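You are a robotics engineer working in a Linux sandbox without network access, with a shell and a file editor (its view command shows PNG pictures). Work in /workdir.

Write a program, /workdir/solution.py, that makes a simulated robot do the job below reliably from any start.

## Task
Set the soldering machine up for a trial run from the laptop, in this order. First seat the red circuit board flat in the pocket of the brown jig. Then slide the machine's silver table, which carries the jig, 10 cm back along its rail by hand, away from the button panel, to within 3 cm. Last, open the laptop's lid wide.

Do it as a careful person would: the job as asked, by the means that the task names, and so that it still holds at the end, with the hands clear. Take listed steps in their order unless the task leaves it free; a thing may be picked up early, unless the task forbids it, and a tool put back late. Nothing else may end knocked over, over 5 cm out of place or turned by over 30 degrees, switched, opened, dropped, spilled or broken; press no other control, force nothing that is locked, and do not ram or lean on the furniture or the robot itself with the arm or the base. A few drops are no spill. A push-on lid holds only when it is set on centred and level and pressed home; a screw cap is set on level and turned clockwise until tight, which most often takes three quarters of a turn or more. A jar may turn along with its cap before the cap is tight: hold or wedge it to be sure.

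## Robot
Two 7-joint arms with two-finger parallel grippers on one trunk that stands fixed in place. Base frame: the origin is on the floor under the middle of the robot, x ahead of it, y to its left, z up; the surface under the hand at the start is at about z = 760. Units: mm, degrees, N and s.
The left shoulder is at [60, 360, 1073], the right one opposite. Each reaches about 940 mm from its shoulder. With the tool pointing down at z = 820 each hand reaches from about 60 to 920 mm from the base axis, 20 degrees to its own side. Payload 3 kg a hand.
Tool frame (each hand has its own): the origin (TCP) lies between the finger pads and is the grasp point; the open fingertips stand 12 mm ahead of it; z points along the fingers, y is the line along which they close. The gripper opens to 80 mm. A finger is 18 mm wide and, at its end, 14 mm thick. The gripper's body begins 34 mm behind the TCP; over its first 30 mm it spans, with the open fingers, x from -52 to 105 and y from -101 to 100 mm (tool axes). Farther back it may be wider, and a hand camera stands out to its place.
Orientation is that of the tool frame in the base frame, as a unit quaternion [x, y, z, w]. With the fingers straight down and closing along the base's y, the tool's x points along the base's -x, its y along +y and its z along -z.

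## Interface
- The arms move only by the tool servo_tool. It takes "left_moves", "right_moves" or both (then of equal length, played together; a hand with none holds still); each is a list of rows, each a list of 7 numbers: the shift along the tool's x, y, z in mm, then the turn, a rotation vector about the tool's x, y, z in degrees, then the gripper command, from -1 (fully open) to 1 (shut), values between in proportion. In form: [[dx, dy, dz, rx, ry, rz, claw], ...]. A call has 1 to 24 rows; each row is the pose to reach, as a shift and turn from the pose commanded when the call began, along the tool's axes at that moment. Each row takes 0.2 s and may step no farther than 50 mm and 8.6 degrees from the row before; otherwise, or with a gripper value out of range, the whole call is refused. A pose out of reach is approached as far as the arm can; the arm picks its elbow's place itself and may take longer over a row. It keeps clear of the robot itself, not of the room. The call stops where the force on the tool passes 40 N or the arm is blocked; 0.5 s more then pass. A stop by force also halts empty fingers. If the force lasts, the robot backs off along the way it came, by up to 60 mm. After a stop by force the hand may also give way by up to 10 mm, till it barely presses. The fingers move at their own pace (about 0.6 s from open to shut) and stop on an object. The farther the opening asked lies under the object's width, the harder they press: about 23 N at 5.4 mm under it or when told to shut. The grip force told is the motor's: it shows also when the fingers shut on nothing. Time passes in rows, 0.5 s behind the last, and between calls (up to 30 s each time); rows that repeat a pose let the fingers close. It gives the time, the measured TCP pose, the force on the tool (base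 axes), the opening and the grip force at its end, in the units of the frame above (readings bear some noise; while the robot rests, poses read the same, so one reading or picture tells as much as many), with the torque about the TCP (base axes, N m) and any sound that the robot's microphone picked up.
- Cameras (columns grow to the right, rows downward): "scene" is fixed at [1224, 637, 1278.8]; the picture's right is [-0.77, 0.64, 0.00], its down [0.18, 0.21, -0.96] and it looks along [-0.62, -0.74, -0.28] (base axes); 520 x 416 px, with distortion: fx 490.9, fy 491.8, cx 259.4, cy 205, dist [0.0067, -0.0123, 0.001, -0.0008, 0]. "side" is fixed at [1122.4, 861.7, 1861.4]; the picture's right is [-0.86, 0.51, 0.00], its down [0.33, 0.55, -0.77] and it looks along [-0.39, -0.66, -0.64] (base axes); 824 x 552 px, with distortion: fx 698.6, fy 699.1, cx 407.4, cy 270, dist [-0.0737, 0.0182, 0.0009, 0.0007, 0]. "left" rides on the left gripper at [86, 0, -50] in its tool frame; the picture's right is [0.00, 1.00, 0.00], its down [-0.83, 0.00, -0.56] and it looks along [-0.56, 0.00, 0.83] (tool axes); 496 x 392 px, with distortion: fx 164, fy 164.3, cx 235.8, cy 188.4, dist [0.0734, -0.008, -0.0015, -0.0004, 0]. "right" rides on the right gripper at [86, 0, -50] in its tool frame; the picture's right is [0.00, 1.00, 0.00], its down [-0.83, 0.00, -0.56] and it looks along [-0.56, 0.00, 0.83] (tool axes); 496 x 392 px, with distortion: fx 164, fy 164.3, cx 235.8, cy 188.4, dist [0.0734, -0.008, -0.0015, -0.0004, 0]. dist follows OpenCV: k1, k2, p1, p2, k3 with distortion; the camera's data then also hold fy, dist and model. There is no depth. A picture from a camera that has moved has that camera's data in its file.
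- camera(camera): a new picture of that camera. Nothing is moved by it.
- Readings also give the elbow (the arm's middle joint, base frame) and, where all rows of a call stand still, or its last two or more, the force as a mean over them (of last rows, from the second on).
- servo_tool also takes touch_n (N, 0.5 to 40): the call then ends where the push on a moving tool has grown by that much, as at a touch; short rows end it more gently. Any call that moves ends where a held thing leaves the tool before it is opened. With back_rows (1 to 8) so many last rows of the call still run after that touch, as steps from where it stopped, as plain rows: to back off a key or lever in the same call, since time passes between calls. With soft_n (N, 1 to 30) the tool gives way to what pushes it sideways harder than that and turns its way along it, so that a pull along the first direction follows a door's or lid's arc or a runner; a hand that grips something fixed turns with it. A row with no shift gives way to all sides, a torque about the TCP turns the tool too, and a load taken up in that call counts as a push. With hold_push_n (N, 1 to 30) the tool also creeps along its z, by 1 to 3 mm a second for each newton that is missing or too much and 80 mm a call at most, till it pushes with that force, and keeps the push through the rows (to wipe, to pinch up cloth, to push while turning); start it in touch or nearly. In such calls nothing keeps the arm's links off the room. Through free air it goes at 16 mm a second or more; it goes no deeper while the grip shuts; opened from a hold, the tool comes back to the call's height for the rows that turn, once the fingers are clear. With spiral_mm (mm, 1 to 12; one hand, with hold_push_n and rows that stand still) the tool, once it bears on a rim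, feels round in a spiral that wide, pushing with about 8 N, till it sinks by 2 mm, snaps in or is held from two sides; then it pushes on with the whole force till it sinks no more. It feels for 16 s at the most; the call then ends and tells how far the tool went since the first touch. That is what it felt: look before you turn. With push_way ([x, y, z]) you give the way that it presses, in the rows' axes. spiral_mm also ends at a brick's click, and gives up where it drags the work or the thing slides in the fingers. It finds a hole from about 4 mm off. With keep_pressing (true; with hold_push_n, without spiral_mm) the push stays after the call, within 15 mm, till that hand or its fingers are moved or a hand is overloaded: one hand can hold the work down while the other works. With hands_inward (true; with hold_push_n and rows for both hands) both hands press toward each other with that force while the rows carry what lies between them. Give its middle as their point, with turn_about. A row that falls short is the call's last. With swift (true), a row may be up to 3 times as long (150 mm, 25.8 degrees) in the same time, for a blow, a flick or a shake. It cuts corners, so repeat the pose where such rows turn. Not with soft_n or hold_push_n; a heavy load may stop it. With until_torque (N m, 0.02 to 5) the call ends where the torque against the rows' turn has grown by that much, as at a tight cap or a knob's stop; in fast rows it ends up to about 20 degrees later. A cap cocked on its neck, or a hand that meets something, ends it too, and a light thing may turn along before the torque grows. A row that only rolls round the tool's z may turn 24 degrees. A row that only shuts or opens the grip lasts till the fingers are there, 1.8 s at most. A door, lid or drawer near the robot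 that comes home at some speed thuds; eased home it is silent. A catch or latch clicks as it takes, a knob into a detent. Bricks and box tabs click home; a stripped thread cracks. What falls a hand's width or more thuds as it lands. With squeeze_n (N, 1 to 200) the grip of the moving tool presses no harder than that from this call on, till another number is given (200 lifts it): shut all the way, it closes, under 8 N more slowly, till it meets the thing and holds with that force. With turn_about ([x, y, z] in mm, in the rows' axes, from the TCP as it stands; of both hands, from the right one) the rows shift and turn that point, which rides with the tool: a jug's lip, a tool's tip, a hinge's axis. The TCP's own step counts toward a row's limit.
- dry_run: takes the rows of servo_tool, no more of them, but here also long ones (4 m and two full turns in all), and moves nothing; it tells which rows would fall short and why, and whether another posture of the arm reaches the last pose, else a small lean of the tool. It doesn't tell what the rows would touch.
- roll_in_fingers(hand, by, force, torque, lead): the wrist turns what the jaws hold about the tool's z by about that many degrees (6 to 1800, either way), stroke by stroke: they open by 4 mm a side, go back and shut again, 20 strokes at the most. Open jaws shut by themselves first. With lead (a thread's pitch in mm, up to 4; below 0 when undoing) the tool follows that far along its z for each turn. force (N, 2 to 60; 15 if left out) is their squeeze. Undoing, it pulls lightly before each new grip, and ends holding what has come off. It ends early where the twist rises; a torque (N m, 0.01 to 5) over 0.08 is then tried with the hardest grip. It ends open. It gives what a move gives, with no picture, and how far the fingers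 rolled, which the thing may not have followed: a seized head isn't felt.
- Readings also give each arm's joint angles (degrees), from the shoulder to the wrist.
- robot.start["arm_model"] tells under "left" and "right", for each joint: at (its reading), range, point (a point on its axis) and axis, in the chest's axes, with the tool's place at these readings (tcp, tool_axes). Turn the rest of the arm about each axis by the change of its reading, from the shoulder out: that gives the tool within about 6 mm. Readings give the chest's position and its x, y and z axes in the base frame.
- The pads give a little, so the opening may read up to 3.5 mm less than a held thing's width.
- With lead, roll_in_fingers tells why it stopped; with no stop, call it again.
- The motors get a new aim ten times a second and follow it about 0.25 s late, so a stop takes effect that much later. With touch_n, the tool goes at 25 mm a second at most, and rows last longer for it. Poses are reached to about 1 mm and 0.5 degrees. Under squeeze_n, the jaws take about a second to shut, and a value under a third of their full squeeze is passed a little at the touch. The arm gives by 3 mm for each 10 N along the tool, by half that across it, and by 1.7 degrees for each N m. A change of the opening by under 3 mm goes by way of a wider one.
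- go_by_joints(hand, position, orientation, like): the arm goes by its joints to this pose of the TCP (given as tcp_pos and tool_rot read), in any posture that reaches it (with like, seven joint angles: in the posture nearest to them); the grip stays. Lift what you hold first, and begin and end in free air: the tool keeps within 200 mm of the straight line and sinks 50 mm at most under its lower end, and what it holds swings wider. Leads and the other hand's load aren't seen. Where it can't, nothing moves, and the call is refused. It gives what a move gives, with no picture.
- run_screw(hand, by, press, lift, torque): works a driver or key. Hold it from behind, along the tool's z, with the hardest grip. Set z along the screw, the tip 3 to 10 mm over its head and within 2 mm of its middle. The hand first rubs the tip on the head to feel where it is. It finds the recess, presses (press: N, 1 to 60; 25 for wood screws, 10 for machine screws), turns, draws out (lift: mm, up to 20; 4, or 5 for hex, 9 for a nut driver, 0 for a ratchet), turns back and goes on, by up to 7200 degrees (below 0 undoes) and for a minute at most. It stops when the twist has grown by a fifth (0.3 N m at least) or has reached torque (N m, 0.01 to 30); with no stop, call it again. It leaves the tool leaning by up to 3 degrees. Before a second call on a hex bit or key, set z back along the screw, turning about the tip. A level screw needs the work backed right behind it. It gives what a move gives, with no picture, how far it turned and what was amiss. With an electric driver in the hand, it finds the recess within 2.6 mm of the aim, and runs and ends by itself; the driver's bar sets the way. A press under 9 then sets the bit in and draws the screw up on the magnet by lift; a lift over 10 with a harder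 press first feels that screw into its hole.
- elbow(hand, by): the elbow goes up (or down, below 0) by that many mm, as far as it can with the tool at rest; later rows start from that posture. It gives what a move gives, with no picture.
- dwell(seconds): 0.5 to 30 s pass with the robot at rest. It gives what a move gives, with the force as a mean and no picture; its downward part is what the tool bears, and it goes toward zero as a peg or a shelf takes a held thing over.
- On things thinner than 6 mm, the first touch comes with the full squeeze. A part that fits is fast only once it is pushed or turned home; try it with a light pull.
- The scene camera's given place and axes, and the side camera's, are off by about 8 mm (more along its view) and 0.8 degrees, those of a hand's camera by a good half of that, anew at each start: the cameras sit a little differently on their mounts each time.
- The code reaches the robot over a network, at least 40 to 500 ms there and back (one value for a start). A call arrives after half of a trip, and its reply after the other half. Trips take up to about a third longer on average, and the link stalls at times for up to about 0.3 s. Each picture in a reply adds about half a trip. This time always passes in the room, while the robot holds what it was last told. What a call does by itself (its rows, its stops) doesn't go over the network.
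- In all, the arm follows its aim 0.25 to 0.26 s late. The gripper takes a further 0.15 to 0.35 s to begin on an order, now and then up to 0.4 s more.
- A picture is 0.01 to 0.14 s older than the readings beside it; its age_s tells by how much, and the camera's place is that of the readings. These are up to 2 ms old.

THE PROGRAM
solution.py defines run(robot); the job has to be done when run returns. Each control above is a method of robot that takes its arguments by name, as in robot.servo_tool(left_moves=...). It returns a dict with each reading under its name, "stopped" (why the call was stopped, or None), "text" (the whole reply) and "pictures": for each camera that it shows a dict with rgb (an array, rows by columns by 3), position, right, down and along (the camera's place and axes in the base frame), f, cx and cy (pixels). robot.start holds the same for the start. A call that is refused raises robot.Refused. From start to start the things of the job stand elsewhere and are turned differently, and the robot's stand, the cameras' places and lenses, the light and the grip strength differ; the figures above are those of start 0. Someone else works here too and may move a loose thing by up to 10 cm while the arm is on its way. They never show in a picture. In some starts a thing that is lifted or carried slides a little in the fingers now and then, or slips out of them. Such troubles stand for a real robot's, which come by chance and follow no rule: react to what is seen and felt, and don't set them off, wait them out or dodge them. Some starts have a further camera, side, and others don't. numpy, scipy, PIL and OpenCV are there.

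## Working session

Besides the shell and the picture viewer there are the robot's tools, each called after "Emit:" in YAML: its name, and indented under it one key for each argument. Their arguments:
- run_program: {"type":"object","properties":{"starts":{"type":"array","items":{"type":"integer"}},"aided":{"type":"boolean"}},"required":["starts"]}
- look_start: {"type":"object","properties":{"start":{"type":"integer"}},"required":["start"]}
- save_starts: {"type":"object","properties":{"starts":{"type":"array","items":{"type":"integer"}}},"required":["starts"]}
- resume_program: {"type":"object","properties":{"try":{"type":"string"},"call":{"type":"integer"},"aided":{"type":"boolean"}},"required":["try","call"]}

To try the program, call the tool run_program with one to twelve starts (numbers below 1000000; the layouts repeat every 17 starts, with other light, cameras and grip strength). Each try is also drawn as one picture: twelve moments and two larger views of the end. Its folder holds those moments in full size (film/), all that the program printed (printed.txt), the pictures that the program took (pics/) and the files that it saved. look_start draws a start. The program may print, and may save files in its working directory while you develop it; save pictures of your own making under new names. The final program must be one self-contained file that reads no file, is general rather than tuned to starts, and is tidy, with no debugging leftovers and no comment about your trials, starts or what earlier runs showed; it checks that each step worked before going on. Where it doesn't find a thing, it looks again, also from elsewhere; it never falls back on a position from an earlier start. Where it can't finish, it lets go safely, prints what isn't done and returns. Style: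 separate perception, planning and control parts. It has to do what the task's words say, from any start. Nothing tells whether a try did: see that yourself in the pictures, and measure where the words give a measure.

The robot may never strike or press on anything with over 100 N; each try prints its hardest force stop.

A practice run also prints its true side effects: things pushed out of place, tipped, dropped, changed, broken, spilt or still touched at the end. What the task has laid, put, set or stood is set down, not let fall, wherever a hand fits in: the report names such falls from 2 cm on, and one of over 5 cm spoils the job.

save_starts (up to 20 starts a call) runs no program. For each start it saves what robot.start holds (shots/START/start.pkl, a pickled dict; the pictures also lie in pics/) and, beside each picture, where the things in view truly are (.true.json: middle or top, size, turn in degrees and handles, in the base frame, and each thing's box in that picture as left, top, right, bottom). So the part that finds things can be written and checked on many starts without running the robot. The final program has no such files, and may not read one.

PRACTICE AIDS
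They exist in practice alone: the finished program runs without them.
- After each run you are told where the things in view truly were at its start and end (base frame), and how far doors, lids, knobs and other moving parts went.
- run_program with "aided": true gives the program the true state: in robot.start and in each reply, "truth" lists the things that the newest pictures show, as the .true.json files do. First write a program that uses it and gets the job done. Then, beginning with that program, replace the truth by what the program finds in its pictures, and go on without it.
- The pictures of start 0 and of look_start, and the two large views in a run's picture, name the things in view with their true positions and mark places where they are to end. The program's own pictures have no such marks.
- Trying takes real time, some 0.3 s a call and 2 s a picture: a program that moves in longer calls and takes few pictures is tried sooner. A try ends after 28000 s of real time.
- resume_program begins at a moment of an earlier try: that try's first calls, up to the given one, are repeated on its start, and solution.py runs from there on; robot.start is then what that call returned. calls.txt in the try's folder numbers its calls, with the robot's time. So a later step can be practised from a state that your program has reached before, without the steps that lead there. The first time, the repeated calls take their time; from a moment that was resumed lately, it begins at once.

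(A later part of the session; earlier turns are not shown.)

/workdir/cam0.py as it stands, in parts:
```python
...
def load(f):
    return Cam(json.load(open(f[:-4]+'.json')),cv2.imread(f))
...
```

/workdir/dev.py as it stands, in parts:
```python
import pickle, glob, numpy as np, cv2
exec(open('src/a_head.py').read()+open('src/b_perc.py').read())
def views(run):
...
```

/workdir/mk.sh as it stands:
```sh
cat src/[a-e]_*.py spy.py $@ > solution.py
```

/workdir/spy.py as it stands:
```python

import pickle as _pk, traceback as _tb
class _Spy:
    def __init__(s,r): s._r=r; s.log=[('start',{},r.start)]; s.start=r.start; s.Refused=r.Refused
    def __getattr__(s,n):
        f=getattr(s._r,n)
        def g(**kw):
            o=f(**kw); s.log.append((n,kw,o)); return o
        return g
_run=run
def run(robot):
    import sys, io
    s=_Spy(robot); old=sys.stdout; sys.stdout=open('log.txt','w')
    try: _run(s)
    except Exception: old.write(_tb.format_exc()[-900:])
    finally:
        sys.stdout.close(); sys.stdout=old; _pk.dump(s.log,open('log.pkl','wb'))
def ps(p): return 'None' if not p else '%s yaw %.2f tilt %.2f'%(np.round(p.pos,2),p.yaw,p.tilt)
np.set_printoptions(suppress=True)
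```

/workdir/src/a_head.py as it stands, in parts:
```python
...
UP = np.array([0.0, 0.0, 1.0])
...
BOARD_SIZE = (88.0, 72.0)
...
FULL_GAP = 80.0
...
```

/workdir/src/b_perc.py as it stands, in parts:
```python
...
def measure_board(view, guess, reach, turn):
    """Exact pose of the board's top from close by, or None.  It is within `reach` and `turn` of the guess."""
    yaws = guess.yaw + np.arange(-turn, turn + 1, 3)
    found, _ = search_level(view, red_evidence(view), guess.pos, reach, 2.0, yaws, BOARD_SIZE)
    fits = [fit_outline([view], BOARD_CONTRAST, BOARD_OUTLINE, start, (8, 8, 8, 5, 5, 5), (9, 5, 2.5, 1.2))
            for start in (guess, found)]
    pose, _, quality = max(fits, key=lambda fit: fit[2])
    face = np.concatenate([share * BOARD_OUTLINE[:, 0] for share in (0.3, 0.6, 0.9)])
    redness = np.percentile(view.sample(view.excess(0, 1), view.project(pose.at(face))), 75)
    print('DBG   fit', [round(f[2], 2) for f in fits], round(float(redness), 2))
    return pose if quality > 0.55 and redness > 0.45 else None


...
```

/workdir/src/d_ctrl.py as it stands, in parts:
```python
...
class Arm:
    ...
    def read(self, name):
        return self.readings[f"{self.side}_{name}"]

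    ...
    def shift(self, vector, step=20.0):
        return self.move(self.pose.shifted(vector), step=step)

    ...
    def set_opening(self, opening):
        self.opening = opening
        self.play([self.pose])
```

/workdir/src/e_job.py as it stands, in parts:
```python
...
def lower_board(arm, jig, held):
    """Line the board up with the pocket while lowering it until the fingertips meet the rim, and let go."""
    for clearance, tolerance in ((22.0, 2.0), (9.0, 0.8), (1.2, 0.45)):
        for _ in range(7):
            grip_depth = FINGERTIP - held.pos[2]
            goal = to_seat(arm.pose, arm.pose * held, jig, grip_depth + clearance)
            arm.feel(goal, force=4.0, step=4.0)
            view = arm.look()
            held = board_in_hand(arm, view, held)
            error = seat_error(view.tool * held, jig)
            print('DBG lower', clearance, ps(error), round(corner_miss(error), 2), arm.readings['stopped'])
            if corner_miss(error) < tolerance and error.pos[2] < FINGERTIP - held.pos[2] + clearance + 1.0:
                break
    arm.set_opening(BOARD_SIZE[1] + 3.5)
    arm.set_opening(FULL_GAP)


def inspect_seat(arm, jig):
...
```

```bash
cd /workdir && for s in 2 3 6; do echo == $s; grep -v held runs/009_start$s/log.txt | cut -c1-130 | awk '/fit \[/{printf "%s ", $3 $4 " " $5; next}{print}' | head -40; done
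```

```text
== 2
DBG jig [780.33 170.56 971.07] yaw -0.09 tilt 0.00 [-0.12  0.51  0.49  4.2   3.77 -1.73]
DBG spot [294.   24.2 772. ] yaw 70.00 tilt 0.00
[0.94,0.9] 0.58 DBG close 110.0 [294.57  25.27 772.07] yaw -105.11 tilt 0.27
[0.93,0.94] 0.52 DBG close 22.0 [294.9   24.93 771.04] yaw -104.92 tilt 0.23
[0.96,0.94] 0.45 DBG down False None [294.5  23.7 777.4] yaw 75.46 tilt 0.11
DBG lost 80.0
DBG spot [293.7  24.5 772. ] yaw 80.00 tilt 0.00
[0.93,0.9] 0.57 DBG close 110.0 [294.46  25.39 772.1 ] yaw -104.96 tilt 0.33
[0.93,0.93] 0.52 DBG close 22.0 [294.76  24.82 771.  ] yaw -104.95 tilt 0.25
[0.96,0.97] 0.43 DBG down False None [294.1  25.3 775.7] yaw 75.05 tilt 0.62
DBG lost 80.0
DBG spot [293.3  25.5 772. ] yaw 80.00 tilt 0.00
[0.94,0.94] 0.57 DBG close 110.0 [294.34  25.44 772.29] yaw -104.79 tilt 0.71
[0.96,0.97] 0.52 DBG close 22.0 [294.8   25.02 771.12] yaw -104.93 tilt 0.23
[0.94,0.94] 0.44 DBG down False None [293.8  24.5 776. ] yaw 75.14 tilt 0.23
DBG lost 80.0
DBG spot [295.4  23.3 772. ] yaw 70.00 tilt 0.00
[0.95,0.95] 0.58 DBG close 110.0 [294.41  25.43 771.9 ] yaw -105.00 tilt 0.38
[1.0,1.0] 0.52 DBG close 22.0 [294.91  25.03 771.27] yaw -104.99 tilt 0.54
[0.89,0.89] 0.43 DBG down False None [294.3  25.3 775.4] yaw 75.21 tilt 0.65
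DBG lost 80.0
DBG spot [292.3  25.5 772. ] yaw 80.00 tilt 0.00
[0.95,0.93] 0.57 DBG close 110.0 [294.35  25.39 772.05] yaw -104.98 tilt 0.41
[0.97,0.97] 0.52 DBG close 22.0 [294.81  24.87 770.99] yaw -104.94 tilt 0.28
[0.94,0.94] 0.43 DBG down False None [293.8  25.5 776.5] yaw 74.89 tilt 0.34
DBG lost 80.0
DBG spot [294.2  24.3 772. ] yaw 70.00 tilt 0.00
[0.87,0.89] 0.58 DBG close 110.0 [294.46  25.5  772.04] yaw -104.83 tilt 0.48
[0.94,0.94] 0.53 DBG close 22.0 [294.72  24.89 771.22] yaw -104.93 tilt 0.31
[0.99,0.99] 0.43 DBG down False None [295.3  25.1 776.2] yaw 75.05 tilt 0.67
DBG lost 80.0
Not done: seat the board, slide the table back, open the laptop (the board would not go into the pocket).
== 3
DBG jig [780.15 319.6  971.  ] yaw 0.27 tilt 0.00 [-0.16  0.45 -0.26 -4.61  4.38  5.69]
DBG spot [385.8  27.7 772. ] yaw -50.00 tilt 0.00
[0.9,0.89] 0.6 DBG close 110.0 [383.97  29.99 773.39] yaw -50.34 tilt 0.75
[0.92,0.93] 0.54 DBG close 22.0 [384.5   29.62 771.51] yaw -50.21 tilt 0.23
[0.88,0.89] 0.48 DBG down False [384.57  29.4  771.38] yaw -50.20 tilt 0.20 [384.6  29.2 776.4] yaw 129.95 tilt 0.11
[0.82,0.87] 0.47 [0.88,0.88] 0.55 [0.89,0.9] 0.55 DBG lower 22.0 [ 0.09  0.59 28.02] yaw 0.28 tilt 0.30 0.8 None
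[0.84,0.83] 0.55 DBG lower 9.0 [-0.28 -0.96 16.  ] yaw -0.04 tilt 0.25 0.99 None
[0.88,0.88] 0.54 DBG lower 9.0 [-0.06  0.91 15.03] yaw -0.03 tilt 0.41 0.93 None
[0.92,0.91] 0.55 DBG lower 9.0 [ 0.3  -0.43 13.95] yaw -0.09 tilt 0.19 0.5 None
[0.91,0.9] 0.54 DBG lower 1.2 [-0.87  0.44  8.44] yaw -0.14 tilt 0.12 0.96 None
[0.96,0.94] 0.55 DBG lower 1.2 [ 0.43 -0.27  7.64] yaw -0.18 tilt 0.05 0.55 None
[0.96,0.94] 0.55 DBG lower 1.2 [ 0.32 -0.34  7.56] yaw 0.31 tilt 0.03 0.57 None
[0.89,0.88] 0.55 DBG lower 1.2 [ 0.43 -0.17  7.57] yaw 0.31 tilt 0.06 0.62 None
[0.94,0.96] 0.55 DBG lower 1.2 [-0.4   0.04  7.66] yaw -0.15 tilt 0.14 0.49 None
[0.93,0.9] 0.54 DBG lower 1.2 [-0.04 -0.09  7.65] yaw -0.16 tilt 0.02 0.21 stopped in row 2 (left hand): the force on the tool changed by as much 
[0.86,0.86] 0.6 DBG   jigfit 0.86 [780.12 316.51 970.92] yaw 0.05 tilt 0.02
DBG seat [0.   0.36 0.21] yaw -0.17 tilt 0.48
DBG way 100.0
[0.84,0.82] 0.6 DBG   jigfit 0.78 [880.08 316.68 970.48] yaw 0.04 tilt 0.22
DBG way 0.07484632605633124
[0.82,0.83] 0.6 DBG   jigfit 0.78 [880.04 316.74 970.59] yaw 0.03 tilt 0.22
DBG seat [-0.54  0.14  0.48] yaw -0.28 tilt 0.56
DBG lid [ 799.7  -219.4   787.35] yaw -20.49 tilt 0.00
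DBG edge [ 665.4  -275.96  796.38] yaw -20.49 tilt 0.00 [ 8.58464719  0.72023523 -7.28985565]
DBG arc 1.5474042652723492 None [5.3, 65.0, -18.1, 50.9, -43.2, 10.9, -24.3]
DBG angle 129 [ 899.82 -256.81  791.38] yaw -20.49 tilt 0.00
Done: the board is seated, the table is slid back and the laptop is open.
== 6
DBG jig [780.26 219.31 971.16] yaw 0.17 tilt 0.00 [-0.4  -0.15 -0.56 -2.22  4.93 -1.9 ]
DBG spot [444.5 -63.7 772. ] yaw -10.00 tilt 0.00
[0.97,0.94] 0.63 DBG close 110.0 [445.22 -65.87 771.66] yaw -11.97 tilt 0.33
[0.98,0.98] 0.61 DBG close 22.0 [445.47 -65.62 771.39] yaw -11.96 tilt 0.17
[0.99,0.99] 0.56 DBG down False [445.51 -65.34 771.22] yaw -11.94 tilt 0.18 [444.5 -65.7 775.8] yaw 167.60 tilt 0.36
DBG lost 0.1
DBG spot [443.5 -68.  772. ] yaw -10.00 tilt 0.00
[0.98,0.97] 0.63 DBG close 110.0 [444.64 -67.62 771.67] yaw -12.63 tilt 0.30
[0.95,0.95] 0.61 DBG close 22.0 [444.96 -67.23 771.26] yaw -12.53 tilt 0.12
[0.97,0.96] 0.58 DBG down False [444.77 -67.15 771.16] yaw -12.52 tilt 0.15 [445.9 -67.1 776.7] yaw 167.83 tilt 0.23
[0.86,0.82] 0.58 DBG lost 0.0
DBG spot [476.2 111.6 772. ] yaw 10.00 tilt 0.00
[0.61,0.9] 0.64 DBG close 110.0 [463.99 108.91 779.89] yaw 0.18 tilt 14.59
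[0.94,0.52] 0.6 DBG close 22.0 [463.7  109.14 779.16] yaw 0.18 tilt 16.64
[0.95,0.49] 0.53 DBG down False [463.88 109.51 778.97] yaw 0.18 tilt 16.68 [462.1 108.9 784.1] yaw -179.95 tilt 16.56
[0.91,0.38] 0.53 [0.95,0.96] 0.57 [0.9,0.92] 0.56 DBG lower 22.0 [ 0.46  0.24 29.94] yaw 0.08 tilt 0.40 0.52 None
[0.97,0.96] 0.56 DBG lower 22.0 [-0.51 -0.28 28.22] yaw 0.09 tilt 0.24 0.56 None
[0.92,0.91] 0.57 DBG lower 9.0 [-0.2   0.09 16.77] yaw 0.06 tilt 0.43 0.24 None
[0.95,0.93] 0.57 DBG lower 1.2 [-0.3   0.06  8.32] yaw 0.07 tilt 0.31 0.35 None
[0.92,0.92] 0.62 DBG   jigfit 0.92 [780.68 215.99 970.58] yaw 0.46 tilt 0.12
DBG seat [-0.37  0.83  0.03] yaw -0.02 tilt 0.19
DBG way 100.0
[0.93,0.92] 0.61 DBG   jigfit 0.92 [881.28 215.9  970.51] yaw 0.40 tilt 0.10
DBG way -1.0131672305300299
[0.9,0.9] 0.61 DBG   jigfit 0.84 [881.37 215.91 970.36] yaw 0.35 tilt 0.15
DBG seat [-0.8   0.79  0.22] yaw 0.11 tilt 0.38
DBG lid [ 809.53 -313.37  791.12] yaw -20.30 tilt 0.00
DBG edge [ 675.41 -370.37  796.15] yaw -20.30 tilt 0.00 [ 1.15788943  0.63686611 -7.02041146]
DBG arc 2.264045284728523 None [-3.9, 69.7, -12.4, 43.7, -31.9, 9.1, -42.7]
DBG angle 130 [ 902.81 -347.88  791.15] yaw -20.30 tilt 0.00
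Done: the board is seated, the table is slid back and the laptop is open.
```

```bash
cd /workdir && cat > calls.py <<'E'
import pickle,sys,numpy as np
np.set_printoptions(suppress=True,linewidth=200)
log=pickle.load(open(sys.argv[1]+'/log.pkl','rb')); a,b=int(sys.argv[2]),int(sys.argv[3]); s=sys.argv[4] if len(sys.argv)>4 else 'left'
for k,(n,kw,o) in enumerate(log):
    if not a<=k<=b: continue
    if n=='camera':
        T=[(t['name'][:7],t.get('centre') or t.get('top'),t.get('yaw'),t.get('tilt')) for t in o.get('truth',[]) if t['name']=='board jig' or (t['name']=='circuit board' and t['size'][2]==12)]
        print(k,'cam',T)
    else:
        m=kw.get(s+'_moves'); ex={x:y for x,y in kw.items() if 'moves' not in x}
        print(k,n[:5],len(m) if m else '',round(m[-1][6],2) if m else '',ex or '',o[s+'_tcp_pos'],'F',o[s+'_contact_force'],'gap',o[s+'_finger_gap'],o[s+'_grip_force'],(o['stopped'] or '')[:90], [l for l in o['text'].split('\n') if 'sound' in l.lower() or 'heard' in l.lower()] or '')
E
python3 calls.py runs/009_start6 22 76
```

```text
22 servo 2 -1.0 {'touch_n': 2.5} [445.8, -66.2, 788.5] F [-0.3, -0.7, 1.0] gap 79.9 0.0  
23 servo 6 -1.0 {'touch_n': 2.5} [444.5, -65.7, 775.8] F [-0.8, 0.4, 0.4] gap 79.9 0.0  
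24 cam [('circuit', [446.0, -65.0, 766.0], -102.0, 0), ('circuit', [535.0, 243.0, 769.0], -91.0, 0)]
25 servo 1 1.0  [444.3, -65.6, 776.1] F [0.1, 0.8, 0.4] gap 71.2 30.5  
26 servo 5 1.0  [444.6, -65.8, 811.5] F [-0.6, -0.1, 0.5] gap 0.1 24.1 stopped in row 5 (left hand): the held thing left the tool; the commanded pose is now the  
27 cam [('circuit', [445.0, -67.0, 766.0], -103.0, 0), ('circuit', [535.0, 243.0, 769.0], -91.0, 0)]
28 servo 1 -1.0  [444.5, -65.8, 811.5] F [0.9, 0.7, 0.5] gap 79.4 0.1  
29 servo 4 -1.0  [444.0, -65.7, 861.6] F [-0.7, -0.2, 0.3] gap 79.4 0.1  
30 servo 6 -1.0  [444.3, -65.5, 1052.7] F [0.6, 0.8, -0.8] gap 79.4 0.1  
31 servo 5 -1.0  [299.5, -0.0, 1078.1] F [0.3, 0.3, 0.4] gap 79.4 0.0  
32 cam [('circuit', [445.0, -67.0, 766.0], -103.0, 0)]
33 servo 7 -1.0  [444.4, -68.0, 894.3] F [-0.3, 0.4, -0.2] gap 79.4 0.1  
34 cam [('circuit', [445.0, -67.0, 766.0], -103.0, 0), ('circuit', [535.0, 243.0, 769.0], -91.0, 0)]
35 servo 4 -1.0  [444.3, -66.5, 806.2] F [0.3, -0.3, -0.3] gap 79.4 0.0  
36 cam [('circuit', [445.0, -67.0, 766.0], -103.0, 0), ('circuit', [535.0, 243.0, 769.0], -91.0, 0)]
37 servo 5 -1.0 {'touch_n': 2.5} [444.5, -67.6, 787.7] F [-0.8, -0.3, -0.1] gap 79.4 0.0  
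38 servo 2 -1.0 {'touch_n': 2.5} [444.6, -67.5, 787.8] F [0.8, 0.7, -0.5] gap 79.4 0.0  
39 servo 5 -1.0 {'touch_n': 2.5} [445.9, -67.1, 776.7] F [-0.8, 0.7, 0.7] gap 79.4 0.0  
40 cam [('circuit', [445.0, -67.0, 766.0], -103.0, 0), ('circuit', [535.0, 243.0, 769.0], -91.0, 0)]
41 servo 1 1.0  [445.9, -67.1, 776.7] F [0.2, 0.1, 0.4] gap 71.1 30.6  
42 servo 5 1.0  [445.5, -67.2, 812.2] F [-0.1, -0.8, 0.4] gap 71.1 30.5  
43 cam [('circuit', [445.0, -67.0, 802.0], -103.0, 0), ('circuit', [535.0, 243.0, 769.0], -91.0, 0)]
44 servo 3 1.0  [445.4, -67.1, 859.6] F [0.3, -1.1, 0.1] gap 71.1 31.1  
45 servo 11 1.0  [527.9, 205.8, 860.8] F [0.5, 1.6, 0.1] gap 0.0 24.5 stopped in row 11 (left hand): the held thing left the tool; the commanded pose is now the 
46 servo 1 -1.0  [527.9, 204.3, 861.1] F [0.1, -0.9, -0.3] gap 80.1 0.2  
47 servo 4 -1.0  [527.5, 204.5, 910.4] F [0.8, 0.3, -1.0] gap 80.1 0.1  
48 servo 5 -1.0  [527.5, 204.5, 1051.7] F [-0.7, -1.0, -0.5] gap 80.1 0.0  
49 servo 8 -1.0  [300.2, -0.4, 1079.7] F [-0.2, 0.9, 1.2] gap 80.1 0.1  
50 cam [('circuit', [466.0, 110.0, 774.0], -90.0, 17)]
51 servo 8 -1.0  [475.8, 111.9, 894.4] F [0.7, 0.9, -0.6] gap 80.1 0.0  
52 cam [('circuit', [466.0, 110.0, 774.0], -90.0, 17), ('circuit', [535.0, 243.0, 769.0], -91.0, 0), ('board j', [780.0, 220.0, 956.0], -90.0, 0)]
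53 servo 5 -1.0  [456.1, 110.0, 812.6] F [0.4, -1.1, 0.5] gap 80.1 0.2  
54 cam [('circuit', [466.0, 110.0, 774.0], -90.0, 17), ('circuit', [535.0, 243.0, 769.0], -91.0, 0), ('board j', [780.0, 220.0, 956.0], -90.0, 0)]
55 servo 5 -1.0 {'touch_n': 2.5} [458.7, 108.6, 795.3] F [0.2, 0.3, -0.6] gap 80.1 0.0  
56 servo 2 -1.0 {'touch_n': 2.5} [459.1, 108.9, 795.4] F [0.3, -0.9, 0.2] gap 80.1 0.1  
57 servo 5 -1.0 {'touch_n': 2.5} [462.1, 108.9, 784.1] F [0.0, 0.4, -0.6] gap 80.1 0.1  
58 cam [('circuit', [466.0, 110.0, 774.0], -90.0, 17), ('circuit', [535.0, 243.0, 769.0], -91.0, 0), ('board j', [780.0, 220.0, 956.0], -90.0, 0)]
59 servo 1 1.0  [462.2, 108.8, 784.3] F [0.1, 0.0, 0.7] gap 71.4 30.4  
60 servo 5 1.0  [462.0, 109.9, 819.7] F [0.1, 0.5, -1.1] gap 71.4 30.8  
61 cam [('circuit', [465.0, 110.0, 810.0], -91.0, 16), ('circuit', [535.0, 243.0, 769.0], -91.0, 0), ('board j', [780.0, 220.0, 956.0], -90.0, 0)]
62 servo 3 1.0  [462.1, 110.3, 860.4] F [0.5, 0.5, 0.5] gap 71.4 31.0  
63 servo 6 1.0  [530.8, 218.5, 859.8] F [0.8, 1.0, -0.7] gap 71.3 30.9  
64 servo 7 1.0  [530.0, 218.0, 1021.1] F [0.6, -0.4, -1.0] gap 71.3 31.1  
65 servo 10 1.0  [780.7, 220.0, 1020.3] F [-0.4, 0.3, -0.7] gap 71.3 31.0  
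66 cam [('circuit', [781.0, 220.0, 1011.0], -90.0, 1), ('board j', [780.0, 220.0, 956.0], -90.0, 0), ('circuit', [535.0, 243.0, 769.0], -91.0, 0)]
67 servo 5 1.0 {'touch_n': 4.0} [780.7, 220.0, 1006.7] F [0.1, -0.8, 0.6] gap 71.3 30.0  
68 cam [('circuit', [781.0, 220.0, 996.0], -90.0, 0), ('board j', [780.0, 220.0, 956.0], -90.0, 0), ('circuit', [535.0, 243.0, 769.0], -91.0, 0)]
69 servo 2 1.0 {'touch_n': 4.0} [779.5, 219.5, 1004.6] F [0.0, -0.8, -1.2] gap 71.3 30.8  
70 cam [('circuit', [780.0, 220.0, 995.0], -90.0, 0), ('board j', [780.0, 220.0, 956.0], -90.0, 0), ('circuit', [535.0, 243.0, 769.0], -91.0, 0)]
71 servo 5 1.0 {'touch_n': 4.0} [780.1, 219.8, 993.0] F [-0.2, 0.2, -0.6] gap 71.3 30.9  
72 cam [('circuit', [780.0, 220.0, 983.0], -90.0, 0), ('board j', [780.0, 220.0, 956.0], -90.0, 0), ('circuit', [535.0, 243.0, 769.0], -91.0, 0)]
73 servo 4 1.0 {'touch_n': 4.0} [780.0, 219.9, 984.8] F [0.0, -0.3, 0.3] gap 71.3 30.8  
74 cam [('circuit', [780.0, 220.0, 975.0], -90.0, 0), ('board j', [780.0, 220.0, 956.0], -90.0, 0), ('circuit', [535.0, 243.0, 769.0], -91.0, 0)]
75 servo 1 -0.89  [780.0, 220.0, 984.6] F [0.9, 0.1, 2.2] gap 75.0 0.1  
76 servo 1 -1.0  [780.0, 220.2, 984.5] F [0.9, 0.2, 3.1] gap 79.6 0.1  
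```

```bash
cd /workdir && python3 - <<'E'
p='src/b_perc.py'; s=open(p).read()
s=s.replace('redness > 0.45','redness > 0.33')
open(p,'w').write(s)
p='src/e_job.py'; s=open(p).read()
s=s.replace('(1.2, 0.45))','(2.0, 0.5))')
s=s.replace('''    arm.set_opening(BOARD_SIZE[1] + 3.5)
    arm.set_opening(FULL_GAP)
''','''    arm.set_opening(BOARD_SIZE[1] + 3.5)
    arm.shift(15 * UP, step=8.0)
    arm.set_opening(FULL_GAP)
''')
open(p,'w').write(s)
E
sh mk.sh
cat > summ.py <<'E'
import pickle,sys,glob,numpy as np,re
for d in sorted(glob.glob(f'runs/{sys.argv[1]}_start*'),key=lambda d:int(d.split('start')[1])):
    t=open(d+'/log.txt').read().split('\n'); log=pickle.load(open(d+'/log.pkl','rb'))
    ev=[f"slip@{k}{[round(x) for x in o['left_tcp_pos']]}" for k,(n,kw,o) in enumerate(log) if 'left the tool' in (o.get('stopped') or '')]
    g=lambda key:[l[4+len(key):].strip() for l in t if l.startswith('DBG '+key)]
    F=max(np.linalg.norm(o[s+'_contact_force']) for n,kw,o in log for s in('left','right') if s+'_contact_force' in o)
    print(d.split('/')[1],[l for l in t if l][-1][:90].split(':')[0] if 'Done' in t[-2] else t[-2],'| n',len(log),'lost',len(g('lost')),ev,'close',len(g('close')),'low',len(g('lower')),'seat',g('seat'),'blk',len(g('blocked')),'ang',[a.split()[0] for a in g('angle')],'F',round(F))
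E
```

```text
(no output)
```

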